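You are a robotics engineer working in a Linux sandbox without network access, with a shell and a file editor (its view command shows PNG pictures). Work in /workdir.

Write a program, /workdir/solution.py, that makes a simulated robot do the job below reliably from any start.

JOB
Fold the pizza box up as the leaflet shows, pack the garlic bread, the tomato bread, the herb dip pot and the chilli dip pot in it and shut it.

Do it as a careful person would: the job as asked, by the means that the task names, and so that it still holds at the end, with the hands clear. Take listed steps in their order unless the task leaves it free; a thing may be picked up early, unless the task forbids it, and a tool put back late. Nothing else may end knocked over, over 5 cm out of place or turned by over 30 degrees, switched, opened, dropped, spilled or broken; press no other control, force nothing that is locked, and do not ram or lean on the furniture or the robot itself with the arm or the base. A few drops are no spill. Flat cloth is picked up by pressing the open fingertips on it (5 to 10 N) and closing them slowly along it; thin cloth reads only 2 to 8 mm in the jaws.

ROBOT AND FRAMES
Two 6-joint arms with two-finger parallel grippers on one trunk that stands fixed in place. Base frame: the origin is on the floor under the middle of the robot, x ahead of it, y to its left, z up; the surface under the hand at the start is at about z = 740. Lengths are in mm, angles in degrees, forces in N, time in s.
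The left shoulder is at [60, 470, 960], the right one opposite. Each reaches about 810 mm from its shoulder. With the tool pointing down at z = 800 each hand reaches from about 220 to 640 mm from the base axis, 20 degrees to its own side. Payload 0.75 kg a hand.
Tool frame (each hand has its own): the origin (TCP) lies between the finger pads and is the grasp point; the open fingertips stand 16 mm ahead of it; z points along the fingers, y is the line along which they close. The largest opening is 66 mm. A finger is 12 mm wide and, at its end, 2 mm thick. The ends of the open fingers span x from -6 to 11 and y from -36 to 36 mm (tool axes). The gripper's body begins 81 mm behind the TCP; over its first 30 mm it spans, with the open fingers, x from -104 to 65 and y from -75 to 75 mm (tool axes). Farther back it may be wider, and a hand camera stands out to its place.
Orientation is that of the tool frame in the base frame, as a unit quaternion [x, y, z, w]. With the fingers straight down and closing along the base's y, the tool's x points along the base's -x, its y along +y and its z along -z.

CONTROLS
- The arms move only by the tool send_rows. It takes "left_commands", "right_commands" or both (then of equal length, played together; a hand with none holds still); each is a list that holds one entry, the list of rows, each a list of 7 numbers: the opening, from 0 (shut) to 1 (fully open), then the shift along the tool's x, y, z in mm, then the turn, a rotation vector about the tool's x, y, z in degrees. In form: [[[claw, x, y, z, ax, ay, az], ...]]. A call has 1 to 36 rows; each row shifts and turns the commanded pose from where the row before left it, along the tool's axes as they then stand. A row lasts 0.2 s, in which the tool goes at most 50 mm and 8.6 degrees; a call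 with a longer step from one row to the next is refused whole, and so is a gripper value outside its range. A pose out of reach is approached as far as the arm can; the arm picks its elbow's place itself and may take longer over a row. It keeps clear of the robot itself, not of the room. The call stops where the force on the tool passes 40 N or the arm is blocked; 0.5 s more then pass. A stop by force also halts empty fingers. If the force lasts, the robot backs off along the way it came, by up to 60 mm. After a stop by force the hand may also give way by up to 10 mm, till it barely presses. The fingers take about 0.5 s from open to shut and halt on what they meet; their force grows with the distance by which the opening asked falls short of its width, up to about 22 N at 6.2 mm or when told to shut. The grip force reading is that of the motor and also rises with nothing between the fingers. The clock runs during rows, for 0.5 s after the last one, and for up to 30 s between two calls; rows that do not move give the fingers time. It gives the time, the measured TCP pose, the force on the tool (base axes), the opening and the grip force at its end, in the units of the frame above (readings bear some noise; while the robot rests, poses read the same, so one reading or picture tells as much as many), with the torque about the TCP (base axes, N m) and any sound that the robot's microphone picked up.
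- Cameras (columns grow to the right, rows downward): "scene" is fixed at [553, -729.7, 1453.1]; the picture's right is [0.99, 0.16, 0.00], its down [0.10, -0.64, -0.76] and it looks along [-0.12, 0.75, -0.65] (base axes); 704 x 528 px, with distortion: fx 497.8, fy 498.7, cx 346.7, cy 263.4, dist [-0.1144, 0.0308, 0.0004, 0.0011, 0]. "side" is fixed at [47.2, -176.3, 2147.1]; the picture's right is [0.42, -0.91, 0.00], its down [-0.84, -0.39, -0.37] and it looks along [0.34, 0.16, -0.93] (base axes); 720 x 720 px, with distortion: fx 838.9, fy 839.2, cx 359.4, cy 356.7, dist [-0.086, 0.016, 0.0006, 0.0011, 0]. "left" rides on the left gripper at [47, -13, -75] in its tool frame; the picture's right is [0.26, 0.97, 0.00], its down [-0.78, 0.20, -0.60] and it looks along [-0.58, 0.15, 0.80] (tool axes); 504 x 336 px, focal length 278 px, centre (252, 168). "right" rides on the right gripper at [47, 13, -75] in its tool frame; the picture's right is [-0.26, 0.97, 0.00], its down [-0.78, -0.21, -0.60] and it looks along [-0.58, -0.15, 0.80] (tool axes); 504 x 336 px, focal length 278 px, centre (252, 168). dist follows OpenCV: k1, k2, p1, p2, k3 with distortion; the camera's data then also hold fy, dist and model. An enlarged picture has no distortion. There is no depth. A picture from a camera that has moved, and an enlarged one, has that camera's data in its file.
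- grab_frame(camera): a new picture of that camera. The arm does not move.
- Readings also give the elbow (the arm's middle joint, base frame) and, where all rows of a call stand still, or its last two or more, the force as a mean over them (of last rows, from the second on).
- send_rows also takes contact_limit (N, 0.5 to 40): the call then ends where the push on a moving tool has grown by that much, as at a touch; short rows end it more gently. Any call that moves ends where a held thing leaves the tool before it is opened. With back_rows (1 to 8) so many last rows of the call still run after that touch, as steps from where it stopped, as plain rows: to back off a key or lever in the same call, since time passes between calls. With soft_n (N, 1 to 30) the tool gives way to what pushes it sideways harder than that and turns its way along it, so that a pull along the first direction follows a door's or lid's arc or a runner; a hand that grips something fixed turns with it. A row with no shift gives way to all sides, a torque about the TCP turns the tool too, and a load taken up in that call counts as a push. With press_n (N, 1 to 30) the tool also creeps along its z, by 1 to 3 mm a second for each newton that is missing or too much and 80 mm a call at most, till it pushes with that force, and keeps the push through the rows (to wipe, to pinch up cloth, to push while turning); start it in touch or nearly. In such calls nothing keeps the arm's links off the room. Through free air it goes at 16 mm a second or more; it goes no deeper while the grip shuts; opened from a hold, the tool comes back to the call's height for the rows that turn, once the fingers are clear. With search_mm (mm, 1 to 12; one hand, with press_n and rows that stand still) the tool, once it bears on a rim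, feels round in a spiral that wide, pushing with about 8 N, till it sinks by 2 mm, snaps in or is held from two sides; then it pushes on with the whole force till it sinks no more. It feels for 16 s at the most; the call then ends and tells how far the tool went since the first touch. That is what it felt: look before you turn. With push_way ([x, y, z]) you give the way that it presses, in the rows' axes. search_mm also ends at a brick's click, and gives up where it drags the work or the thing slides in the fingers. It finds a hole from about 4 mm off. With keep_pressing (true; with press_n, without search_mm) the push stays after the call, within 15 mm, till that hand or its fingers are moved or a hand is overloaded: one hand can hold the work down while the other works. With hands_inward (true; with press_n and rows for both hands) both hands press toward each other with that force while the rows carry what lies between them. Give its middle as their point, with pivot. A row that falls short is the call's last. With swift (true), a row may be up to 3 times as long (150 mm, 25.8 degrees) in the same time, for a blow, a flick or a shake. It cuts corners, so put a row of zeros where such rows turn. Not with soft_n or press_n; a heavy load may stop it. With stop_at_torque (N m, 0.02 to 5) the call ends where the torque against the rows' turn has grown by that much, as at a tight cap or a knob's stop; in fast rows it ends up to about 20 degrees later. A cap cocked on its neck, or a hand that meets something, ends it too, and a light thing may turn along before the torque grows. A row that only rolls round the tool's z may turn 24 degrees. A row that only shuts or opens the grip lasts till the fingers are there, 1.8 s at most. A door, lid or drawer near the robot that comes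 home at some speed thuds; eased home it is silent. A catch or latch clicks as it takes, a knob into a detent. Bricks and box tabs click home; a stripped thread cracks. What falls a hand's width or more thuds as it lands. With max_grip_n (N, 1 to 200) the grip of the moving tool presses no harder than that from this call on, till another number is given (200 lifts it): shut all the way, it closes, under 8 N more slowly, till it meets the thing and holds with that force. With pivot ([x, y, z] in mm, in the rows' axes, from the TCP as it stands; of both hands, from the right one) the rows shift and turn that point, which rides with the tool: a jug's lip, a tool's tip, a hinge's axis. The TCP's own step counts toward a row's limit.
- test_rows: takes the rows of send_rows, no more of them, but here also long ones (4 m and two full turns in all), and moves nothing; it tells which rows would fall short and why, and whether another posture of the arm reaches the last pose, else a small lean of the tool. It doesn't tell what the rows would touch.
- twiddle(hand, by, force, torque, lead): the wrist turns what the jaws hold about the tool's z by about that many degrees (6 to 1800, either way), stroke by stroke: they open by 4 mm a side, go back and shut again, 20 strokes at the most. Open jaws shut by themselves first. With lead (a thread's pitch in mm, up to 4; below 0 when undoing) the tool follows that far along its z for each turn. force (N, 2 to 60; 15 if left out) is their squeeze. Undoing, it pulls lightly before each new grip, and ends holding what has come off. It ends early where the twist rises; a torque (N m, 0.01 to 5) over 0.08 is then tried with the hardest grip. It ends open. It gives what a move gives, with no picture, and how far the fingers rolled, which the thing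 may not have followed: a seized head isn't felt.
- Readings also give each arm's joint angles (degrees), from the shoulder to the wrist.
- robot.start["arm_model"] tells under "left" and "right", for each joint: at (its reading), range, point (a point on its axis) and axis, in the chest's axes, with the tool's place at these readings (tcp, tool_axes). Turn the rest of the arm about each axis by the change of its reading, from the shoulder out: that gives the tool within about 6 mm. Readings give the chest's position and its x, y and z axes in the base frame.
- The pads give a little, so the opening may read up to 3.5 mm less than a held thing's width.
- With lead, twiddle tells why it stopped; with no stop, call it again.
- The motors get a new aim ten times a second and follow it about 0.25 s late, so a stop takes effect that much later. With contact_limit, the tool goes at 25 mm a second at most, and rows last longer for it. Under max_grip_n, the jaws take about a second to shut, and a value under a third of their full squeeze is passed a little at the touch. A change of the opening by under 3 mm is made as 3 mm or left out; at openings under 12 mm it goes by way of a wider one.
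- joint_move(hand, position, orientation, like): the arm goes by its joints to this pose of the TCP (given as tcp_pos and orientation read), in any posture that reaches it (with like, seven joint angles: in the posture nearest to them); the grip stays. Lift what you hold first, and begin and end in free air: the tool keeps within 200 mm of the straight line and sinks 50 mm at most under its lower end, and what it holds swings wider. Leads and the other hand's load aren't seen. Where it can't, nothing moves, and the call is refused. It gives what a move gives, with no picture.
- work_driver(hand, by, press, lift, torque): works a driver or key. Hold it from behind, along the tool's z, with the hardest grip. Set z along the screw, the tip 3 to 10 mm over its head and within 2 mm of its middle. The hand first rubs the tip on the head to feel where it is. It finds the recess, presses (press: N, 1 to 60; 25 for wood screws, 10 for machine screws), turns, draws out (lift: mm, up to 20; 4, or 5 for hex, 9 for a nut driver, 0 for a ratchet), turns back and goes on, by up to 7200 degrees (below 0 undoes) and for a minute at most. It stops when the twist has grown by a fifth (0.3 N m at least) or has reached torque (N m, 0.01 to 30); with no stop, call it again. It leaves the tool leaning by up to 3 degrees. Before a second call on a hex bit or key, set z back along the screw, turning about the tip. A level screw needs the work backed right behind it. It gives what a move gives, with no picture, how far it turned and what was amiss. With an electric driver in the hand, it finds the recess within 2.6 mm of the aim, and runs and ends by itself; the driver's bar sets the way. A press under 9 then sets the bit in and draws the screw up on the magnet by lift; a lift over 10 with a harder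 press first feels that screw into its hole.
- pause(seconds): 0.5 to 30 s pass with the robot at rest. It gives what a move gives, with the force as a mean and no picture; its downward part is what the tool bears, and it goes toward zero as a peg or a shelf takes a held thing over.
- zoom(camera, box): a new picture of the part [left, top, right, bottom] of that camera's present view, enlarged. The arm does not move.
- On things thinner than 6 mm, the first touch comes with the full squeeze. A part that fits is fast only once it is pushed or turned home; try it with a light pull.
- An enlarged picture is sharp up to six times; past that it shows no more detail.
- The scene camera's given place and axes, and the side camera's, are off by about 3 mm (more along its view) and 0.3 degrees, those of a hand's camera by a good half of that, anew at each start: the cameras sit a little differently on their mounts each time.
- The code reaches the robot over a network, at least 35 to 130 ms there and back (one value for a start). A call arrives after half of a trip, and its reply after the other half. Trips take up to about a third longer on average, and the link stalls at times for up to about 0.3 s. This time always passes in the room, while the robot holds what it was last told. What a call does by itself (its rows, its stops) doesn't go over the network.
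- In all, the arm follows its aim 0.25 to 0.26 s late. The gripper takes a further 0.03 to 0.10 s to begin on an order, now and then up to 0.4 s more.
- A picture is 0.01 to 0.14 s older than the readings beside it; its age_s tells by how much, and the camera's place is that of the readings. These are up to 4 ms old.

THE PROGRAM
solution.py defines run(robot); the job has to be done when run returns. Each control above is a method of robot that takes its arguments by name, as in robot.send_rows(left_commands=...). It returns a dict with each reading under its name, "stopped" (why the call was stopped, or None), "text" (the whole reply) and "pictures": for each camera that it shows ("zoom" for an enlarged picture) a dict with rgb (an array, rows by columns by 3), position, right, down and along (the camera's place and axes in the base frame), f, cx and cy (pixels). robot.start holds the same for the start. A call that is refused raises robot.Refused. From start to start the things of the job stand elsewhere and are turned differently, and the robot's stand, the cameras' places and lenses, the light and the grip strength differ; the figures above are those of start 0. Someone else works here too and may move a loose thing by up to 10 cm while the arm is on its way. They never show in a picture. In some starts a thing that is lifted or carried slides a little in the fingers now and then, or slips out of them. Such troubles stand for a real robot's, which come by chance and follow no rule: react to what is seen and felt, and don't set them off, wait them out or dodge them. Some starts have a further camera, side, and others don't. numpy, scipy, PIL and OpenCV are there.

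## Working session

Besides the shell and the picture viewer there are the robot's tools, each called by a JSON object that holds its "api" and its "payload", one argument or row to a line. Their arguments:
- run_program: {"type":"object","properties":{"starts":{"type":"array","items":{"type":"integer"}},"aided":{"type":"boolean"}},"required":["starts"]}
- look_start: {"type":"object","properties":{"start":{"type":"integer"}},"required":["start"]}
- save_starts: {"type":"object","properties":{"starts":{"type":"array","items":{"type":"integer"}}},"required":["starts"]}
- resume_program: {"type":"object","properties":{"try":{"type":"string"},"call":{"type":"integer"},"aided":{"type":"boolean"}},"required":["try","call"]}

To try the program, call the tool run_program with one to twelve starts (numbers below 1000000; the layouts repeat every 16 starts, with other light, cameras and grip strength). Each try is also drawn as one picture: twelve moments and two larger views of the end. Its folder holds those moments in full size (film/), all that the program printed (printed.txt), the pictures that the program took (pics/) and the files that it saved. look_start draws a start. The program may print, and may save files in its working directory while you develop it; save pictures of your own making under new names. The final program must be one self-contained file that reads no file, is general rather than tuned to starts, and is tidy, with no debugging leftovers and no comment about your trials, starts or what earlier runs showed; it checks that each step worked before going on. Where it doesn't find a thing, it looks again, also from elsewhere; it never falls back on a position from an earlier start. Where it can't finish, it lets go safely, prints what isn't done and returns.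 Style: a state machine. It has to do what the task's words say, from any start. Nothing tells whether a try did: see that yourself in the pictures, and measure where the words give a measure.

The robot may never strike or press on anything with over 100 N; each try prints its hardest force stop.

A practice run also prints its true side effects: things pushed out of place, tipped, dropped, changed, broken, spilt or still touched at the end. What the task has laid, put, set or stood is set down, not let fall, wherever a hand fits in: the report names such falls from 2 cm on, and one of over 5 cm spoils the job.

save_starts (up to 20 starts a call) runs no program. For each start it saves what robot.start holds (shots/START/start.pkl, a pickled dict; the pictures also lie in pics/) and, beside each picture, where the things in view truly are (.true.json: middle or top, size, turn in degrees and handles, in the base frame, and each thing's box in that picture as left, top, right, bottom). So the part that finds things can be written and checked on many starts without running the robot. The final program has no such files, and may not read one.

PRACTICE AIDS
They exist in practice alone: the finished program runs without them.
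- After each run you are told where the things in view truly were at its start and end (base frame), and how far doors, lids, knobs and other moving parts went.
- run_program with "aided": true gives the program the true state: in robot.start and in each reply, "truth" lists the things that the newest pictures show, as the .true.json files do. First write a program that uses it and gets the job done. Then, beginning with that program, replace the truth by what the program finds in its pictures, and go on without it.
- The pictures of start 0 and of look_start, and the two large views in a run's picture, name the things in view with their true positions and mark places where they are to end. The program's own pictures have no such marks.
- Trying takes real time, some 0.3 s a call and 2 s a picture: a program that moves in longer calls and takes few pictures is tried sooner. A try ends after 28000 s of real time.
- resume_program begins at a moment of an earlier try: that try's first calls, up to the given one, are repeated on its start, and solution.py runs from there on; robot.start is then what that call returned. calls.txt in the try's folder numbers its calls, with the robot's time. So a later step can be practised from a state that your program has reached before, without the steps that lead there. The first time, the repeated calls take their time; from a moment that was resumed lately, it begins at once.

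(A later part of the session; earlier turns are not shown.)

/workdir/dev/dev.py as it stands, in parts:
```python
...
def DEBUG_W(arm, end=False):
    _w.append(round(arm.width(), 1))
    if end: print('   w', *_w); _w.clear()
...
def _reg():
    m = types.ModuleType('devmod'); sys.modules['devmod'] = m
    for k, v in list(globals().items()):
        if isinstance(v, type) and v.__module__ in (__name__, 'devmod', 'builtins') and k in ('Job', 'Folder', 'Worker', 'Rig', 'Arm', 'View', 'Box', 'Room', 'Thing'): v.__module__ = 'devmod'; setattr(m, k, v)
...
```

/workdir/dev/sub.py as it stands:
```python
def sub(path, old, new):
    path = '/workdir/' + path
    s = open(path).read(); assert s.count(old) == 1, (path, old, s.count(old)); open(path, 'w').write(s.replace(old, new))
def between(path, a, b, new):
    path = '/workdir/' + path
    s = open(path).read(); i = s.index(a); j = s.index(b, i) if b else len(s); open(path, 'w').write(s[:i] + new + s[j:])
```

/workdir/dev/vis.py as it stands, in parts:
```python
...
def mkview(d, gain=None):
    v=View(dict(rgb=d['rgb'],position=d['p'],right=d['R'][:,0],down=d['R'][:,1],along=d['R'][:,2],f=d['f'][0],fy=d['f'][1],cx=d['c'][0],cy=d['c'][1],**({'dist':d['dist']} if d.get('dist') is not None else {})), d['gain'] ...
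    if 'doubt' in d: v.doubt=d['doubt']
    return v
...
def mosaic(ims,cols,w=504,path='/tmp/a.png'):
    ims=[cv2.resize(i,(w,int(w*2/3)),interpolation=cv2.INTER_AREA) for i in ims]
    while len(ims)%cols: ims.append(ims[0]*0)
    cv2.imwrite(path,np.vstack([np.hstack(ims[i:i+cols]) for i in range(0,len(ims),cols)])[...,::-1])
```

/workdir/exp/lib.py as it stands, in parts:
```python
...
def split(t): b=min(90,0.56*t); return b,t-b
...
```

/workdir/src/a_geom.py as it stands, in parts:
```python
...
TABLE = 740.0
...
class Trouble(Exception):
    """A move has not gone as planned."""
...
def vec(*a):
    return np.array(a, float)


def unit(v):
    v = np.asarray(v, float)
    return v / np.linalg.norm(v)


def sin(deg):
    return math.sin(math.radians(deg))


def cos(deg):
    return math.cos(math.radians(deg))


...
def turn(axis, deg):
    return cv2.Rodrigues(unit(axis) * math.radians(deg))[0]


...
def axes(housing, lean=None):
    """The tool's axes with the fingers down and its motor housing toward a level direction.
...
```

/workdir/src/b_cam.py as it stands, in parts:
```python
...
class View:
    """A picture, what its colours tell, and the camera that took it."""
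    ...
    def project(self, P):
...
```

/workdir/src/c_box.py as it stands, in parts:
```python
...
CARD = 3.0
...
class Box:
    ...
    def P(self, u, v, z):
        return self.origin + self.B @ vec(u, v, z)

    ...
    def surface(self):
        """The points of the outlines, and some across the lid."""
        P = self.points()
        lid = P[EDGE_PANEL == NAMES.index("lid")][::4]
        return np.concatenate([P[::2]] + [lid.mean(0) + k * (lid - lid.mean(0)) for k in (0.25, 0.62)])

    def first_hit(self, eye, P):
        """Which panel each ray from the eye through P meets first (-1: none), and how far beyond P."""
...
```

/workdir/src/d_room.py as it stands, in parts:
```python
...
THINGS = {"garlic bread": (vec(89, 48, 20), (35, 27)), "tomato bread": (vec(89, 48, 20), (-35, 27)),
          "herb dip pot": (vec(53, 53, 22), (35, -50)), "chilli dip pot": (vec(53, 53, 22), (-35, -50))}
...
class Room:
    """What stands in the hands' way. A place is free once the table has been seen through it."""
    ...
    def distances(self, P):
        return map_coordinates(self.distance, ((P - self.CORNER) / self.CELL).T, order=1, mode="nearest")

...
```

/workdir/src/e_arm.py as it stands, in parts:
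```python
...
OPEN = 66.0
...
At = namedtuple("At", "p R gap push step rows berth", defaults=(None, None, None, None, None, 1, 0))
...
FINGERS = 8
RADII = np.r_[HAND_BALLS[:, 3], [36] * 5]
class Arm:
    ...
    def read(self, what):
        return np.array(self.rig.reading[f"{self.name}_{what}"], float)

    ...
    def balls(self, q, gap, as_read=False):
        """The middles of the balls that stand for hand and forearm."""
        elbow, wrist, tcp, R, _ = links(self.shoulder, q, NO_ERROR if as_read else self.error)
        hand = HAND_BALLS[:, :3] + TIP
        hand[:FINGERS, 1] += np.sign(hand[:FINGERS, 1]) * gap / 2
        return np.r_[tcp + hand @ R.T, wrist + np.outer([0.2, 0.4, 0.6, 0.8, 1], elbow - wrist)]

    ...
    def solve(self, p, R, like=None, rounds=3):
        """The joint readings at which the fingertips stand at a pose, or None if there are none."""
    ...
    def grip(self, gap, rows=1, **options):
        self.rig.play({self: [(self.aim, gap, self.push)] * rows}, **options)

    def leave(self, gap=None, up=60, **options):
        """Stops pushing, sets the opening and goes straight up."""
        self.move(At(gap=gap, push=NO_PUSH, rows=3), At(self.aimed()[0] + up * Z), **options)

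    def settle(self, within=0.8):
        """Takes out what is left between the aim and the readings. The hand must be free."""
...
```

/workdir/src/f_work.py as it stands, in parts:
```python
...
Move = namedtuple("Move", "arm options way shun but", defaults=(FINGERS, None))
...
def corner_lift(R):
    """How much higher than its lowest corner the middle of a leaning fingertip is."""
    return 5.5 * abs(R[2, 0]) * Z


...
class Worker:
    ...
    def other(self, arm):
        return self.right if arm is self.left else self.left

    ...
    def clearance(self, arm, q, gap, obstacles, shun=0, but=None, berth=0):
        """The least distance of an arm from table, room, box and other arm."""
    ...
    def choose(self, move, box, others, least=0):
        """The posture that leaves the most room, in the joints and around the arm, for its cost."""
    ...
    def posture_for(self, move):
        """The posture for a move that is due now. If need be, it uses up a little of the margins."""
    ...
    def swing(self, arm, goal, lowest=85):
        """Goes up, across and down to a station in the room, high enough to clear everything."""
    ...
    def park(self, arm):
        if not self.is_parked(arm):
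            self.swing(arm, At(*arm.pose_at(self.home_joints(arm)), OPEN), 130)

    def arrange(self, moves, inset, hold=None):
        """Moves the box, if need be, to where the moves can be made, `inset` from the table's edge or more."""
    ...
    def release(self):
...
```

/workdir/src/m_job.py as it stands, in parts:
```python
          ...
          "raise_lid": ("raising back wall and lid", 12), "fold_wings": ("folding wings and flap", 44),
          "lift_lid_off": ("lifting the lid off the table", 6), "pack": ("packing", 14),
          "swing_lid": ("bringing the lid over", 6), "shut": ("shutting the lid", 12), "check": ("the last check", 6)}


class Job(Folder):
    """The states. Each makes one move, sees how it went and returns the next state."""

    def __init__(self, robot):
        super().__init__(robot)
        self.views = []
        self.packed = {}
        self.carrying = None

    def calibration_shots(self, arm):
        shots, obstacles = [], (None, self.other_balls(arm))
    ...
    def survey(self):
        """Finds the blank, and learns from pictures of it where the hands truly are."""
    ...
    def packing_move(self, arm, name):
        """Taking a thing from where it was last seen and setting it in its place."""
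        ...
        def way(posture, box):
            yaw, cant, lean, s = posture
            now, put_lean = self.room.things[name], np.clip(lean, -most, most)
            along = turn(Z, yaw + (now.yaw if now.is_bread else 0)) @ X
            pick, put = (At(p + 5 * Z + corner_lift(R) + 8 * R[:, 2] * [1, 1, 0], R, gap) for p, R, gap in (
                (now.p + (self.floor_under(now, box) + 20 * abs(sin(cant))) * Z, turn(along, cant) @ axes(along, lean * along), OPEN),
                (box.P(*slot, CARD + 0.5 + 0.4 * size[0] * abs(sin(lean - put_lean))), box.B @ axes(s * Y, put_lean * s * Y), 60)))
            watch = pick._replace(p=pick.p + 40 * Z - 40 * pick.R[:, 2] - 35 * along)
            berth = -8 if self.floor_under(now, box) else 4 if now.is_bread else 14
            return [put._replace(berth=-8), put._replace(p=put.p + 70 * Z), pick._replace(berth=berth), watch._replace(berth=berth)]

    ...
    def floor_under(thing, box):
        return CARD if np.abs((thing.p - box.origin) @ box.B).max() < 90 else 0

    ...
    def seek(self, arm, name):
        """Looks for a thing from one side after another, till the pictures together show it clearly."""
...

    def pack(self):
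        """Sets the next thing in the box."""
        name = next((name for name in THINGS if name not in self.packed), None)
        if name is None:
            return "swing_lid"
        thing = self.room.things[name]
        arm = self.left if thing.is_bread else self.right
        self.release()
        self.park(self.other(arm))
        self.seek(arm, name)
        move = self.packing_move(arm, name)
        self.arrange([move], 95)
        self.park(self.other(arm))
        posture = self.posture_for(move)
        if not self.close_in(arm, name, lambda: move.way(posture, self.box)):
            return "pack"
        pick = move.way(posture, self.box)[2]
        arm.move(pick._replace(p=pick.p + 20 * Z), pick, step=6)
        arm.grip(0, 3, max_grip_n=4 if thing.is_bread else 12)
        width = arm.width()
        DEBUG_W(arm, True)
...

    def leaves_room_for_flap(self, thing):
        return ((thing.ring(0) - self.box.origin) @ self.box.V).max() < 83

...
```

```bash
cd /workdir && cat > dev/reach.py <<'EOF'
"""coverage of the packing move over displaced things"""
import sys, os, glob, time, re
os.makedirs('/tmp/dry', exist_ok=True); os.chdir('/tmp/dry')
__name__ = 'devmod'
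for f in sorted(glob.glob('/workdir/src/*.py')) + ['/workdir/dev/dev.py']: exec(compile(open(f).read(), f, 'exec'))
def print(*a, **k): builtins.print(*a, flush=True)
_reg()
def load(run, k=0):
    n=re.findall(r'== pack @(\d+)', open(f'/workdir/runs/{run}/log.txt').read())[k]
    job=pickle.load(open(f'/workdir/runs/{run}/state_{n}.pkl','rb'))[0]
    r=Room(); job.room.x,job.room.y,job.room.z=r.x,r.y,r.z
    return job
RUNS={}
for r in sorted(glob.glob('/workdir/runs/13[136]_start*'))+sorted(glob.glob('/workdir/runs/142_start*')):
    if '== pack' in open(r+'/log.txt').read(): RUNS[int(r.split('start')[1])%16]=r.split('/')[-1]
def spots(job,name,radii=(60,100),step=30):
    t0=job.room.things[name]
    for r in radii:
        for a in range(0,360,step):
            t=t0._replace(x=t0.x+r*cos(a),y=t0.y+r*sin(a))
            ring=t.ring(10)
            if job.room.clearance(ring,0,name)<10 or ring[:,0].min()<job.room.edge+5: continue
            if cdist(ring,job.box.surface()).min()<15 or (job.box.first_hit(t.p+1000*Z,ring)[0]>=0).any(): continue
            yield t
EOF
cat > /tmp/t.py <<'EOF'
exec(open('/workdir/dev/reach.py').read())
tot=bad=0
for L in sorted(RUNS):
    job=load(RUNS[L]); out=[]
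    for name in THINGS:
        t0=job.room.things[name]; arm=job.left if t0.is_bread else job.right
        for t in list(spots(job,name)):
            job.room.things[name]=t
            m=job.packing_move(arm,name); pm=m._replace(way=lambda p,b,m=m: m.way(p,job.box)[2:])
            c=job.choose(pm,None,None); tot+=1
            if c.room<2.5:
                bad+=1; out.append(f"{name[:4]}({t.x:.0f},{t.y:.0f}) d{np.linalg.norm((t.p-arm.shoulder)[:2]):.0f} c{job.room.clearance(t.ring(10),0,name):.0f} r{c.room:.0f}")
        del job.room.things[name]
    print(L,RUNS[L],'; '.join(out))
print(tot,bad)
EOF
time OMP_NUM_THREADS=1 timeout 570 python3 /tmp/t.py 2>&1 | cut -c1-600
```

```text
0 136_start240 toma(766,429) d707 c112 r2; toma(666,329) d622 c12 r-1; toma(716,342) d668 c25 r-1
1 142_start5089 garl(328,526) d274 c25 r-1; garl(298,534) d246 c16 r-1; garl(268,526) d215 c25 r-1; garl(384,524) d329 c26 r-1; toma(496,534) d441 c21 r2; chil(745,-184) d742 c72 r-1; chil(732,-134) d751 c22 r-1
2 142_start5042 garl(502,515) d444 c32 r2; garl(472,523) d415 c24 r2; garl(442,515) d385 c32 r2; toma(678,358) d628 c17 r1; toma(708,366) d656 c25 r0; toma(778,418) d720 c77 r-1; toma(678,518) d620 c31 r-1; toma(765,368) d712 c27 r2
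3 136_start243 toma(670,527) d613 c33 r-1; toma(640,536) d584 c25 r-1; toma(610,527) d553 c33 r-1; toma(727,526) d669 c35 r-1; toma(553,526) d497 c35 r1
4 142_start244 herb(471,-408) d416 c10 r-1; chil(744,-263) d715 c132 r-1; chil(731,-213) d719 c152 r-1
5 136_start245 garl(457,532) d402 c18 r-1; garl(407,519) d350 c32 r-1; chil(756,-252) d729 c42 r-1; chil(747,-222) d731 c16 r-1; chil(796,-252) d767 c40 r-1; chil(782,-302) d741 c89 r-1
6 133_start230 herb(714,-158) d725 c56 r2; herb(706,-128) d731 c80 r-1; herb(684,-107) d723 c96 r2; herb(754,-158) d761 c80 r-1; herb(741,-108) d771 c75 r-1; herb(704,-72) d758 c66 r-1; herb(741,-209) d730 c38 r-1; chil(761,-256) d733 c112 r-1; chil(748,-206) d737 c152 r-1
7 133_start231 toma(664,525) d607 c26 r-1; toma(634,533) d578 c18 r-1; toma(604,525) d547 c26 r-1; toma(721,523) d663 c28 r-1; toma(547,523) d490 c28 r-1; herb(428,-355) d385 c17 r2
8 133_start232 toma(707,530) d650 c20 r-1; toma(604,530) d547 c20 r-1; chil(750,-244) d726 c109 r-1; chil(742,-214) d729 c92 r-1; chil(790,-244) d764 c115 r-1; chil(777,-194) d768 c72 r-1; chil(740,-157) d749 c37 r-1; chil(777,-294) d738 c84 r-1
9 142_start5049 garl(403,525) d347 c32 r2; garl(373,534) d319 c24 r2; garl(286,524) d233 c24 r0; toma(608,528) d552 c28 r1; toma(578,536) d523 c20 r2; toma(548,528) d492 c28 r1; toma(665,526) d608 c30 r-1; herb(282,-378) d240 c26 r1
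10 142_start5098 toma(654,499) d594 c49 r2; herb(296,-379) d253 c12 r1
11 136_start235 toma(675,516) d617 c29 r-1; toma(723,486) d663 c59 r2; chil(748,-158) d755 c62 r-1; chil(740,-128) d761 c39 r-1; chil(718,-106) d752 c41 r-1; chil(688,-98) d730 c64 r-1; chil(740,-188) d736 c93 r-1; chil(788,-158) d792 c56 r-1; chil(688,-58) d751 c50 r-1; chil(738,-245) d714 c107 r-1; chil(775,-208) d761 c107 r-1
12 136_start236 garl(474,516) d417 c35 r1; toma(786,422) d728 c25 r-1; toma(736,509) d677 c34 r-1; toma(686,522) d628 c26 r-1; chil(768,-290) d731 c81 r-1; chil(760,-260) d731 c100 r-1; chil(656,-320) d615 c19 r2; chil(808,-290) d770 c112 r-1; chil(795,-240) d770 c120 r-1; chil(758,-203) d747 c96 r-1; chil(758,-376) d704 c30 r-1; chil(795,-340) d746 c76 r-1
13 136_start237 
14 136_start238 toma(644,543) d589 c16 r-1; toma(701,541) d645 c10 r-1; chil(778,-258) d748 c126 r-1; chil(764,-208) d752 c76 r-1; chil(728,-171) d732 c39 r-1
15 136_start239 toma(644,517) d586 c27 r2; toma(731,507) d672 c37 r-1; herb(427,-367) d381 c16 r-1; chil(724,-165) d730 c74 r-1; chil(715,-135) d736 c45 r-1; chil(694,-113) d727 c32 r-1; chil(764,-165) d767 c65 r-1; chil(750,-115) d776 c23 r-1; chil(750,-215) d736 c117 r-1
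1183 102
real	0m45.431s
user	0m44.641s
sys	0m0.385s
```

```bash
cd /workdir && cat > /tmp/t.py <<'EOF'
exec(open('/workdir/dev/reach.py').read())
ims=[]
for L in (1,3,8,12):
    job=load(RUNS[L])
    im=cv2.imread(f'/workdir/runs/{RUNS[L]}/room.png'); ims.append(im)
    D=job.room.distance
    for x in (350,500,650):
        i=int((x-100)/10); print(L,x,[ (int(-700+10*(100+np.argmax(D[i,100:,k]<0))) if (D[i,100:,k]<0).any() else None) for k in (0,2,5,8,12,15,20,28)])
a=np.vstack([np.hstack(ims[:2]),np.hstack(ims[2:])])
s=cv2.imread('/workdir/runs/133_start232/pics/000_side.png') if os.path.exists('/workdir/runs/133_start232/pics/000_side.png') else cv2.imread('/workdir/start0/pics/000_side.png')
s=cv2.resize(s,(640,640)); cv2.imwrite('/tmp/a.png',np.hstack([a,s]))
EOF
python3 /tmp/t.py
```

```text
1 350 [580, 580, 580, 580, 580, 580, None, None]
1 500 [590, 590, 580, 580, 580, 580, None, None]
1 650 [300, 300, 300, 300, 590, 590, 590, 590]
3 350 [590, 590, 590, 590, 590, 590, None, None]
3 500 [590, 590, 590, 590, 590, 590, None, None]
3 650 [590, 590, 590, 590, 590, 590, 600, 640]
8 350 [None, None, None, None, None, None, None, None]
8 500 [580, 580, 580, 580, 580, 580, None, None]
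8 650 [580, 580, 580, 580, 580, 580, 580, 580]
12 350 [None, None, None, None, None, None, None, None]
12 500 [590, 590, 590, 580, 580, 580, None, None]
12 650 [590, 590, 590, 590, 590, 590, 590, 670]
```

View /tmp/a.png

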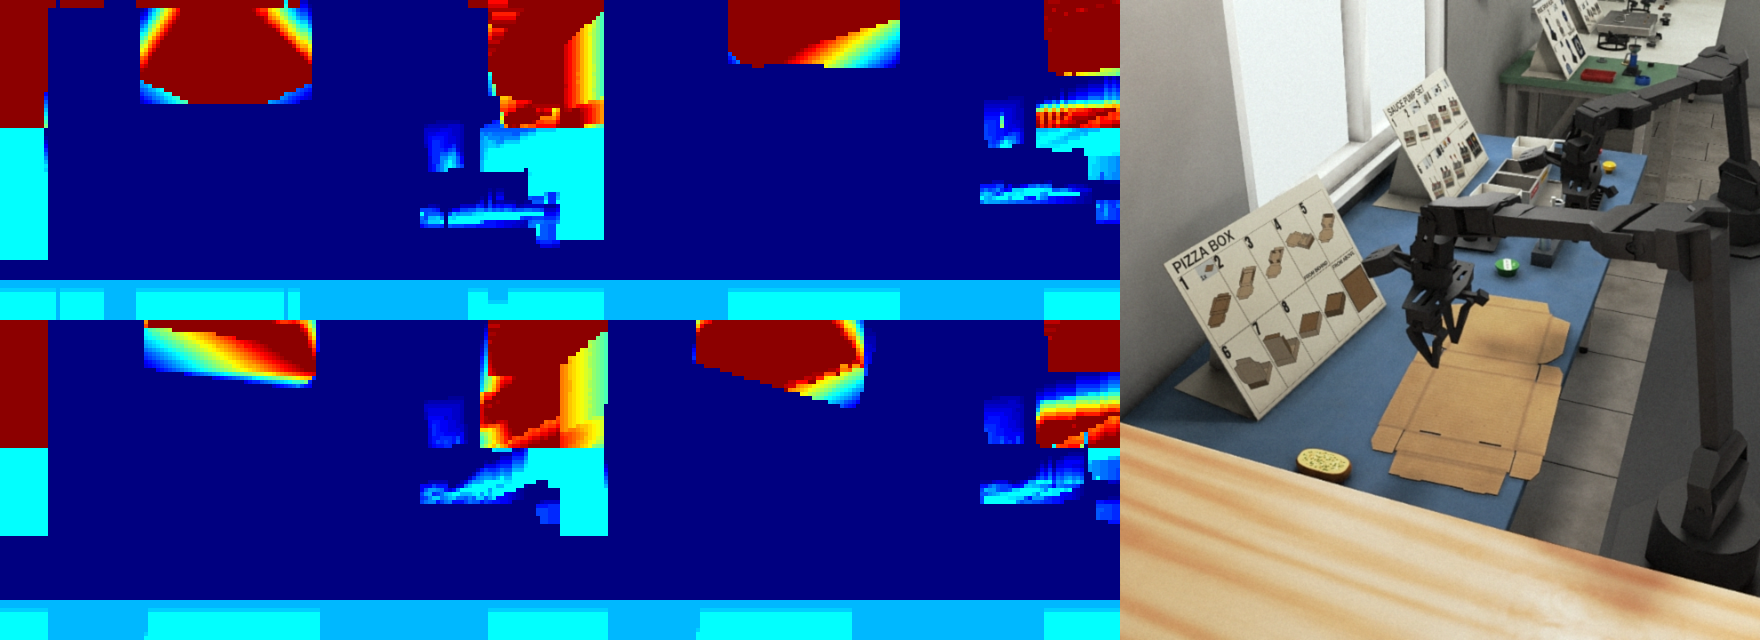

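```bash
cd /workdir && cat > /tmp/t.py <<'EOF'
exec(open('/workdir/dev/vis.py').read())
ims=[]
for run in ('133_start232','142_start5089','136_start243'):
    vs,b=pickle.load(open(f'runs/{run}/survey.pkl','rb'))
    for d in vs[-6:-3]:
        v=mkview(d); im=v.rgb.copy()
        for y,z,c in ((590,740,(255,0,0)),(700,740,(0,255,0))):
            for q in v.project(np.array([(x,y,z) for x in range(250,850,20)],float)): cv2.circle(im,tuple(q.astype(int).tolist()),2,c,-1)
        ims.append(im)
mosaic(ims,3)
a=cv2.imread('/tmp/a.png'); s=cv2.imread('start0/pics/000_scene.png'); s=cv2.resize(s,(672,504)); s2=cv2.resize(cv2.imread('start0/pics/000_side.png'),(504,504))
cv2.imwrite('/tmp/a.png',np.vstack([a[:672],np.hstack([s,s2,np.zeros((504,a.shape[1]-1176,3),np.uint8)])]))
EOF
python3 /tmp/t.py
```

```text
(no output)
```

View /tmp/a.png

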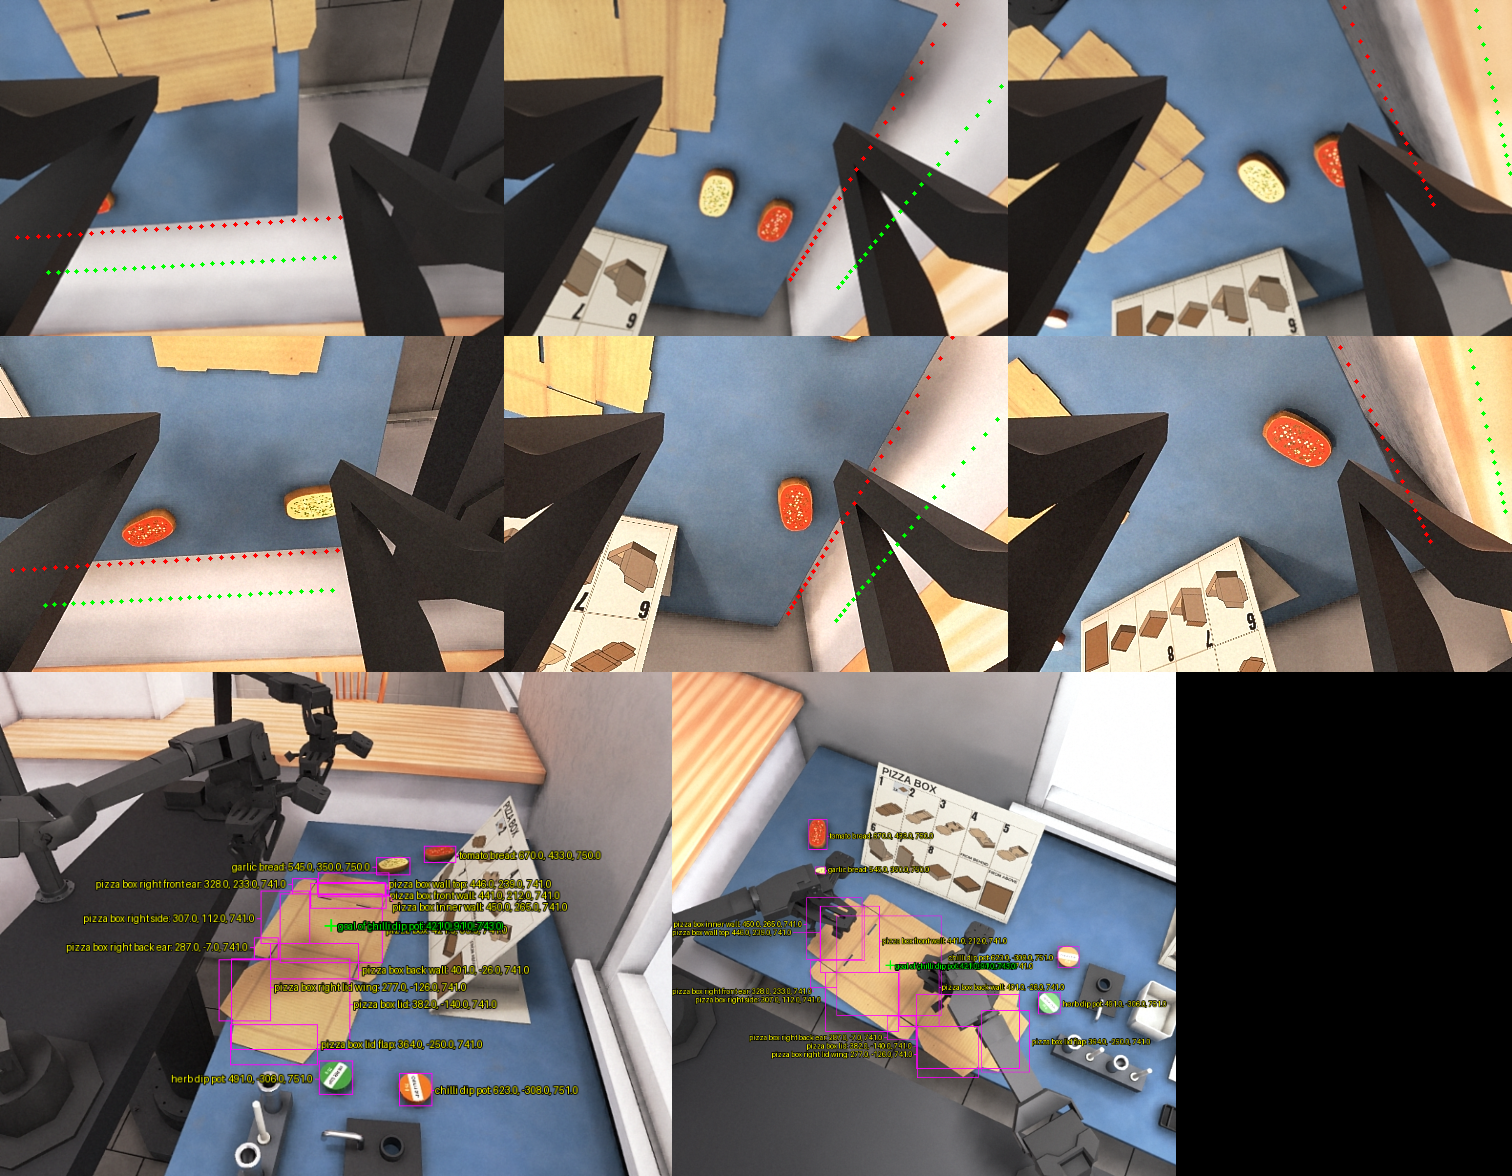

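```bash
cd /workdir && cat > /tmp/t.py <<'EOF'
exec(open('/workdir/dev/vis.py').read())
def ray(v,u,w):
    d=v.R@np.array([(u-v.c[0])/v.f[0],(w-v.c[1])/v.f[1],1]); return v.p,d
vs,b=pickle.load(open('runs/133_start232/survey.pkl','rb')); V=[mkview(d) for d in vs[-6:-3]]
vs,b=pickle.load(open('runs/142_start5089/survey.pkl','rb')); W=[mkview(d) for d in vs[-6:-3]]
print('wood lower edge rays (y,z at z=850,900,950,1000)')
for v,(u,w) in ((V[0],(250,323)),(V[1],(905-504,322)),(V[1],(1000-504,235)),(V[2],(1400-1008,45)),(V[2],(1460-1008,140)),(W[0],(250,657-336)),(W[1],(880-504,660-336)),(W[2],(1440-1008,440-336))):
    p,d=ray(v,u,w); print(p,[round(p[1]+d[1]*(z-p[2])/d[2]) for z in (850,900,950,1000,1050)])
print('wall foot')
for v,(u,w) in ((V[0],(330,96)),(W[0],(420,412-336))):
    p,d=ray(v,u,w); print([ (p+d*(z-p[2])/d[2]) for z in (0,80)])
import json
S=pickle.load(open('shots/0/start.pkl','rb')); v=View(S['pictures']['scene'])
for u,w in ((300,88),(300,75),(420,97),(420,83)):
    u*=704/672; w*=528/504
    p,d=ray(v,u,w); print('scene',[round(p[1]+d[1]*(z-p[2])/d[2]) for z in (850,900,950,1000,1050)])
EOF
python3 /tmp/t.py
```

```text
wood lower edge rays (y,z at z=850,900,950,1000)
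[ 368.1  227.5 1071.1] [712, 603, 493, 383, 274]
[ 329.7  382.1 1070.3] [746, 664, 581, 498, 416]
[ 329.7  382.1 1070.3] [732, 652, 573, 494, 414]
[ 410.4  542.2 1069.4] [597, 585, 572, 560, 547]
[ 410.4  542.2 1069.4] [615, 599, 582, 565, 549]
[ 366.8  229.5 1069.8] [718, 607, 496, 385, 273]
[ 328.1  384.7 1071.4] [721, 645, 569, 493, 417]
[ 409.2  543.6 1071.2] [614, 598, 582, 566, 550]
wall foot
[array([ 95.6, 686.5,   0. ]), array([116. , 652.2,  80. ])]
[array([-250.7,  647.8,    0. ]), array([-204.5,  616.5,   80. ])]
scene [774, 650, 525, 400, 276]
scene [889, 755, 621, 486, 352]
scene [762, 639, 515, 391, 268]
scene [881, 747, 614, 480, 347]
```

```bash
cd /workdir && sed -n 30,95p src/a_geom.py | grep -A12 'def axes\|def turn' ; python3 - <<'EOF'
exec(open('/workdir/dev/sub.py').read())
sub('src/m_job.py','''"pack": ("packing", 14),
''','''"pack": ("packing", 16),
          "draw_out": ("drawing a thing within reach", 6),
''')
sub('src/m_job.py','''            along = turn(Z, yaw + (now.yaw if now.is_bread else 0)) @ X
            pick, put = (At(p + 5 * Z + corner_lift(R) + 8 * R[:, 2] * [1, 1, 0], R, gap) for p, R, gap in (
                (now.p + (self.floor_under(now, box) + 20 * abs(sin(cant))) * Z, turn(along, cant) @ axes(along, lean * along), OPEN),
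                (box.P(*slot, CARD + 0.5 + 0.4 * size[0] * abs(sin(lean - put_lean))), box.B @ axes(s * Y, put_lean * s * Y), 60)))
''','''            along = turn(Z, yaw + (now.yaw if now.is_bread else 0)) @ X
            pick = around(now.p + self.floor_under(now, box) * Z, along, lean, cant)
            put = around(box.P(*slot, CARD + 0.5 + 0.4 * size[0] * abs(sin(lean - put_lean))), s * box.V, put_lean, gap=60)
''')
sub('src/m_job.py','''

class Job(Folder):''','''

def around(p, along, lean, cant=0, gap=OPEN):
    """The fingers on both sides of a thing that stands at p. They lean along it, and are canted across it."""
    R = turn(along, cant) @ axes(along, lean * along)
    return At(p + (5 + 20 * abs(sin(cant))) * Z + corner_lift(R) + 8 * R[:, 2] * [1, 1, 0], R, gap)


class Job(Folder):''')
sub('src/m_job.py','''    def pack(self):
        """Sets the next thing in the box."""
        name = next((name for name in THINGS if name not in self.packed), None)
        if name is None:
            return "swing_lid"
        thing = self.room.things[name]
        arm = self.left if thing.is_bread else self.right
        self.release()
        self.park(self.other(arm))
        self.seek(arm, name)
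        move = self.packing_move(arm, name)
        self.arrange([move], 95)
''','''    def next_to_pack(self):
        """The name of the thing whose turn it is, and the arm on its side of the table."""
        name = next(name for name in THINGS if name not in self.packed)
        return name, self.left if self.room.things[name].is_bread else self.right

    def pack(self):
        """Sets the next thing in the box."""
        if len(self.packed) == len(THINGS):
            return "swing_lid"
        name, arm = self.next_to_pack()
        self.release()
        self.park(self.other(arm))
        self.seek(arm, name)
        thing, move = self.room.things[name], self.packing_move(arm, name)
        try:
            self.arrange([move], 95)
        except NoRoom:
            return "draw_out"
''')
sub('src/m_job.py','''    def leaves_room_for_flap(self''','''    def way_out(self, arm, thing):
        """A shift over the table that brings a thing into the open and nearer to the arm."""
        def ease(shift):
            ring = thing.ring(10) + shift
            room = min(self.room.clearance(ring, 0, thing.name), cdist(ring, self.box.surface()).min(),
                       ring[:, 0].min() - self.room.edge, 70)
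            return room - 0.7 * max(np.linalg.norm((thing.p + shift - arm.shoulder)[:2]) - 650, 0)

        return max((turn(Z, angle) @ (70 * X) for angle in range(0, 360, 10)), key=lambda shift: ease(shift / 2) + ease(shift))

    def drawing_move(self, arm, thing, shift):
        """Shifting a thing between steeply leaning fingers, or raking it from behind where they have no room."""
        def raking(spin, flip, lean):
            ahead = turn(Z, spin) @ unit(shift)
            behind = ((thing.p - thing.ring(0)) @ ahead).max() + 12 + 14 * math.tan(math.radians(lean))
            R = axes(flip * ahead, lean * ahead)
            return At(thing.p - behind * ahead + 6 * Z + corner_lift(R), R, 36)

        yaws = (thing.yaw, thing.yaw + 180) if thing.is_bread else range(0, 360, 15)
        options = [(0.3 * abs(lean) + abs(cant), around(thing.p, turn(Z, yaw) @ X, lean, cant)) for yaw in yaws
                   for lean in (0, 20, -20, 35, -35, 45, -45, 50, -50, 54, -54, 58, -58)
                   for cant in ((0, 7, -7, 14, -14) if thing.is_bread else [0])]
        options += [(20 + 0.1 * lean + 0.2 * abs(spin), raking(spin, flip, lean))
                    for spin in (0, 20, -20, 40, -40) for flip in (1, -1) for lean in (0, 15, 25, 32, 39, 45)]
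        return Move(arm, options, lambda start, _: [start._replace(p=start.p + way) for way in (0, 45 * Z, shift)], 0, thing.name)

    def draw_out(self):
        """Draws a thing that lies too far off or in a corner to where it can be picked up."""
        name, arm = self.next_to_pack()
        thing = self.room.things[name]
        if self.floor_under(thing, self.box):
            raise Trouble(f"the {name} cannot be got at in the box")
        shift = self.way_out(arm, thing)
        move = self.drawing_move(arm, thing, shift)
        start, over, end = move.way(self.posture_for(move), self.box)
        self.swing(arm, over)
        arm.move(At(start.p + 24 * Z), step=8)
        arm.settle()
        arm.move(start, step=5)
        if start.gap == OPEN:
            arm.grip(0, 3, max_grip_n=4 if thing.is_bread else 12)
        DEBUG_W(arm, True)
        self.room.things[name] = thing._replace(x=thing.x + shift[0], y=thing.y + shift[1])
        arm.move(At(end.p), step=5)
        DEBUG_W(arm, True)
        arm.leave(start.gap, max_grip_n=200)
        return "pack"

    def leaves_room_for_flap(self''')
EOF
cat > /tmp/t.py <<'EOF'
exec(open('/workdir/dev/reach.py').read())
def DEBUG(*a): pass
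tot=bad=left=0
for L in sorted(RUNS):
    job=load(RUNS[L]); out=[]
    for name in THINGS:
        t0=job.room.things[name]; arm=job.left if t0.is_bread else job.right
        def direct():
            m=job.packing_move(arm,name); pm=m._replace(way=lambda p,b,m=m: m.way(p,job.box)[2:])
            return job.choose(pm,None,None).room
        for t in list(spots(job,name)):
            job.room.things[name]=t; tot+=1
            if direct()<=0:
                bad+=1; sh=job.way_out(arm,t); m=job.drawing_move(arm,t,sh)
                c=job.choose(m,job.box,None,-3)
                s=f"{name[:4]}({t.x:.0f},{t.y:.0f}) d{np.linalg.norm((t.p-arm.shoulder)[:2]):.0f} "
                if c.posture is None: left+=1; s+='NONE'
                else:
                    job.room.things[name]=t._replace(x=t.x+sh[0],y=t.y+sh[1])
                    s+=f"{'grip' if c.posture.gap==OPEN else 'rake'}{np.degrees(np.arccos(-c.posture.R[2,2])):.0f} r{c.room:.0f}>{direct():.0f}"
                out.append(s)
        del job.room.things[name]
    print(L,'; '.join(out))
print(tot,bad,left)
EOF
time OMP_NUM_THREADS=1 timeout 570 python3 /tmp/t.py 2>&1 | cut -c1-600
```

```text
def turn(axis, deg):
    return cv2.Rodrigues(unit(axis) * math.radians(deg))[0]


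def rotvec(R):
    return np.degrees(Rotation.from_matrix(R).as_rotvec())


def from_rotvec(w):
    return cv2.Rodrigues(np.radians(w))[0]


def rx(a):
--
def axes(housing, lean=None):
    """The tool's axes with the fingers down and its motor housing toward a level direction.

    With `lean`, the wrist leans toward that vector by as many degrees as it is long."""
    R = np.column_stack([-housing, cross(Z, housing), -Z])
    if lean is not None and np.any(lean):
        R = turn(cross(Z, lean), np.linalg.norm(lean)) @ R
    return R


def jacobian(f, x, step=0.01):
    r = f(x)
    return r, np.column_stack([(f(x + step * e) - r) / step for e in np.eye(len(x))])
0 toma(666,329) d622 grip14 r-3>13; toma(716,342) d668 NONE
1 garl(328,526) d274 grip14 r-3>22; garl(298,534) d246 NONE; garl(268,526) d215 grip14 r-3>16; garl(384,524) d329 grip14 r-1>22; chil(745,-184) d742 NONE; chil(732,-134) d751 NONE
2 toma(778,418) d720 grip45 r3>11; toma(678,518) d620 grip24 r-1>18
3 toma(670,527) d613 grip24 r3>19; toma(640,536) d584 grip14 r-2>21; toma(610,527) d553 grip14 r6>22; toma(727,526) d669 grip37 r1>15
4 herb(471,-408) d416 NONE; chil(744,-263) d715 grip54 r3>9; chil(731,-213) d719 grip58 r-1>12
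5 garl(457,532) d402 NONE; garl(407,519) d350 grip14 r5>22; chil(756,-252) d729 grip50 r2>11; chil(747,-222) d731 grip50 r2>10; chil(796,-252) d767 NONE; chil(782,-302) d741 NONE
6 herb(706,-128) d731 grip50 r2>12; herb(754,-158) d761 NONE; herb(741,-108) d771 NONE; herb(704,-72) d758 NONE; herb(741,-209) d730 NONE; chil(761,-256) d733 grip54 r2>9; chil(748,-206) d737 grip54 r2>13
7 toma(664,525) d607 NONE; toma(634,533) d578 NONE; toma(604,525) d547 grip14 r-1>22; toma(721,523) d663 grip24 r-1>14; toma(547,523) d490 grip14 r1>22
8 toma(707,530) d650 NONE; toma(604,530) d547 rake39 r-2>18; chil(750,-244) d726 grip45 r2>15; chil(742,-214) d729 grip45 r2>14; chil(790,-244) d764 NONE; chil(777,-194) d768 NONE; chil(740,-157) d749 NONE; chil(777,-294) d738 grip54 r-0>10
9 toma(665,526) d608 grip14 r5>16
10 
11 toma(675,516) d617 rake32 r5>18; chil(748,-158) d755 NONE; chil(740,-128) d761 NONE; chil(718,-106) d752 NONE; chil(688,-98) d730 NONE; chil(740,-188) d736 NONE; chil(788,-158) d792 NONE; chil(688,-58) d751 NONE; chil(738,-245) d714 grip45 r2>10; chil(775,-208) d761 NONE
12 toma(786,422) d728 grip50 r2>7; toma(736,509) d677 grip24 r3>13; toma(686,522) d628 grip14 r3>18; chil(768,-290) d731 grip45 r2>9; chil(760,-260) d731 grip50 r4>15; chil(808,-290) d770 NONE; chil(795,-240) d770 NONE; chil(758,-203) d747 NONE; chil(758,-376) d704 NONE; chil(795,-340) d746 NONE
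13 
14 toma(644,543) d589 NONE; toma(701,541) d645 NONE; chil(778,-258) d748 NONE; chil(764,-208) d752 NONE; chil(728,-171) d732 grip45 r1>14
15 toma(731,507) d672 grip24 r4>14; herb(427,-367) d381 NONE; chil(724,-165) d730 grip54 r3>13; chil(715,-135) d736 grip58 r-1>12; chil(694,-113) d727 grip54 r2>14; chil(764,-165) d767 NONE; chil(750,-115) d776 NONE; chil(750,-215) d736 grip58 r-1>13
1183 77 38
real	0m57.767s
user	0m55.714s
sys	0m0.448s
```

```bash
cd /workdir && cat > /tmp/t.py <<'EOF'
exec(open('/workdir/dev/reach.py').read())
job=load(RUNS[12]); arm=job.right
for P in (vec(772,-225,740),):
  rad=unit((arm.shoulder-P)*[1,1,0]); print(np.linalg.norm((arm.shoulder-P)[:2]), arm.shoulder, arm.error)
  for off in (0,10,20):
    for lean in (45,50,54,58,62):
      for s in (1,-1):
        al=turn(Z,off)@rad*s
        st=around(P,al,s*lean); q=arm.solve(st.p,st.R)
        if q is None: print(off,lean,s,'none'); continue
        b=arm.balls(q,OPEN); h=(b[:,2]-RADII-TABLE)[FINGERS:]
        print(off,lean,'camup' if s>0 else 'camdn',np.degrees(q).round(),'table',h.min().round(),h.argmin(),'room',round(job.room.clearance(b,RADII,'chilli dip pot')),'z',round(st.p[2]-740))
print('rake')
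job=load(RUNS[7]); arm=job.left
for n in ('garlic bread',): del job.room.things[n]
t=job.room.things['tomato bread']._replace(x=634,y=533); job.room.things['tomato bread']=t
sh=job.way_out(arm,t); print(t,sh, job.room.clearance(t.ring(10),0,t.name))
m=job.drawing_move(arm,t,sh)
for c,st in m.options:
    if st.gap==OPEN: continue
    q=arm.solve(st.p,st.R)
    if q is None: continue
    b=arm.balls(q,st.gap); d=job.room.distances(b)-RADII; h=(b[:,2]-RADII-TABLE)[FINGERS:]
    if d.min()>-25: print(round(c),st.p.round(),np.degrees(q).round(),d.min().round(),d.argmin(),h.min().round())
EOF
python3 /tmp/t.py; cat dev/body.py | head -30
```

```text
753.0354706121087 [  59.9 -469.9  960.1] [ 0.3  0.2 -0.4 -0.4  1.6 -1.2 13.  -0.4 -0.9  0.  -0.  -0.3 -0.1 -0.3 -0.1  0.2  0.5  1.2 -0.1 -0.1 -0. ]
0 45 1 none
0 45 -1 none
0 50 1 none
0 50 -1 none
0 54 1 none
0 54 -1 none
0 58 1 none
0 58 -1 none
0 62 1 none
0 62 -1 none
10 45 1 none
10 45 -1 none
10 50 1 none
10 50 -1 none
10 54 1 none
10 54 -1 none
10 58 1 none
10 58 -1 none
10 62 1 none
10 62 -1 none
20 45 1 none
20 45 -1 none
20 50 1 none
20 50 -1 none
20 54 1 none
20 54 -1 none
20 58 1 none
20 58 -1 none
20 62 1 none
20 62 -1 none
rake
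Thing(name='tomato bread', x=634, y=533, yaw=np.float64(-1.0), score=np.float32(0.56196225)) [ -0. -70.   0.] 18.003654
23 [634. 578. 749.] [-2. 63. 49. 38. 72. 78.] -17.0 11 43.0
24 [634. 580. 749.] [-4. 65. 48. 45. 74. 73.] -8.0 0 24.0
24 [634. 583. 750.] [-5. 67. 46. 51. 76. 70.] -10.0 0 8.0
24 [634. 580. 749.] [  -3.   65.   48.   45.   74. -106.] -25.0 13 31.0
24 [634. 583. 750.] [  -5.   67.   47.   51.   76. -109.] -10.0 0 20.0
27 [651. 580. 749.] [-1. 58. 60. 41. 56. 91.] -19.0 11 43.0
28 [652. 582. 749.] [-3. 58. 63. 51. 55. 82.] -17.0 4 24.0
28 [653. 585. 750.] [-4. 59. 64. 59. 56. 76.] -19.0 4 8.0
28 [653. 585. 750.] [  -4.   59.   64.   58.   56. -103.] -19.0 0 20.0
31 [671. 577. 749.] [  1.  55.  67.  41.  42. 108.] -20.0 8 43.0
32 [672. 579. 749.] [-1. 54. 71. 55. 39. 95.] -20.0 4 24.0
32 [674. 581. 750.] [-2. 55. 74. 68. 38. 82.] -21.0 4 8.0
32 [674. 581. 750.] [ -2.  54.  73.  66.  38. -96.] -21.0 0 20.0
import sys, os, glob, time
os.makedirs('/tmp/dry', exist_ok=True); os.chdir('/tmp/dry')
__name__ = 'devmod'
for f in sorted(glob.glob('/workdir/src/*.py')) + ['/workdir/dev/dev.py']: exec(compile(open(f).read(), f, 'exec'))
def print(*a, **k): builtins.print(*a)
_reg()
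def show(run, state, look, posture=None):
    job, st, _ = pickle.load(open(f'/workdir/runs/{run}/state_{state}.pkl', 'rb'))
    job.box = Box(pickle.load(open(f'/workdir/runs/{run}/look_{look:04d}.pkl', 'rb'))['after'])
    lying = job.locking_moves()[1]; arm = job.right
    print(run, state, job.box.state[:3], 'err', arm.error[:9])
    for posture in ((-50, 0, 72), (-80, -13, 72)):
        far, near, down = lying.way(posture, job.box)
        for t, a, b in ((0, far, near), (0.5, far, near), (0.7, far, near), (1, far, near), (1, near, down)):
            q = arm.solve(a.p + t * (b.p - a.p), a.R)
            true = arm.balls(q, 0); e = arm.error; arm.error = np.zeros(21); nom = arm.balls(q, 0); arm.error = e
            i = np.argsort(nom[:, 0] - RADII + 1000 * (nom[:, 2] > 960))[:3]
            print('  ', posture, t, ' | '.join(f"#{k} x-r {nom[k,0]-RADII[k]:.0f}/{true[k,0]-RADII[k]:.0f} y {nom[k,1]:.0f} z {nom[k,2]:.0f}" for k in i), np.degrees(q).round())
show('102_start3', 314, 316); show('111_start3', 348, 367); show('111_start3', 399, 403)
```

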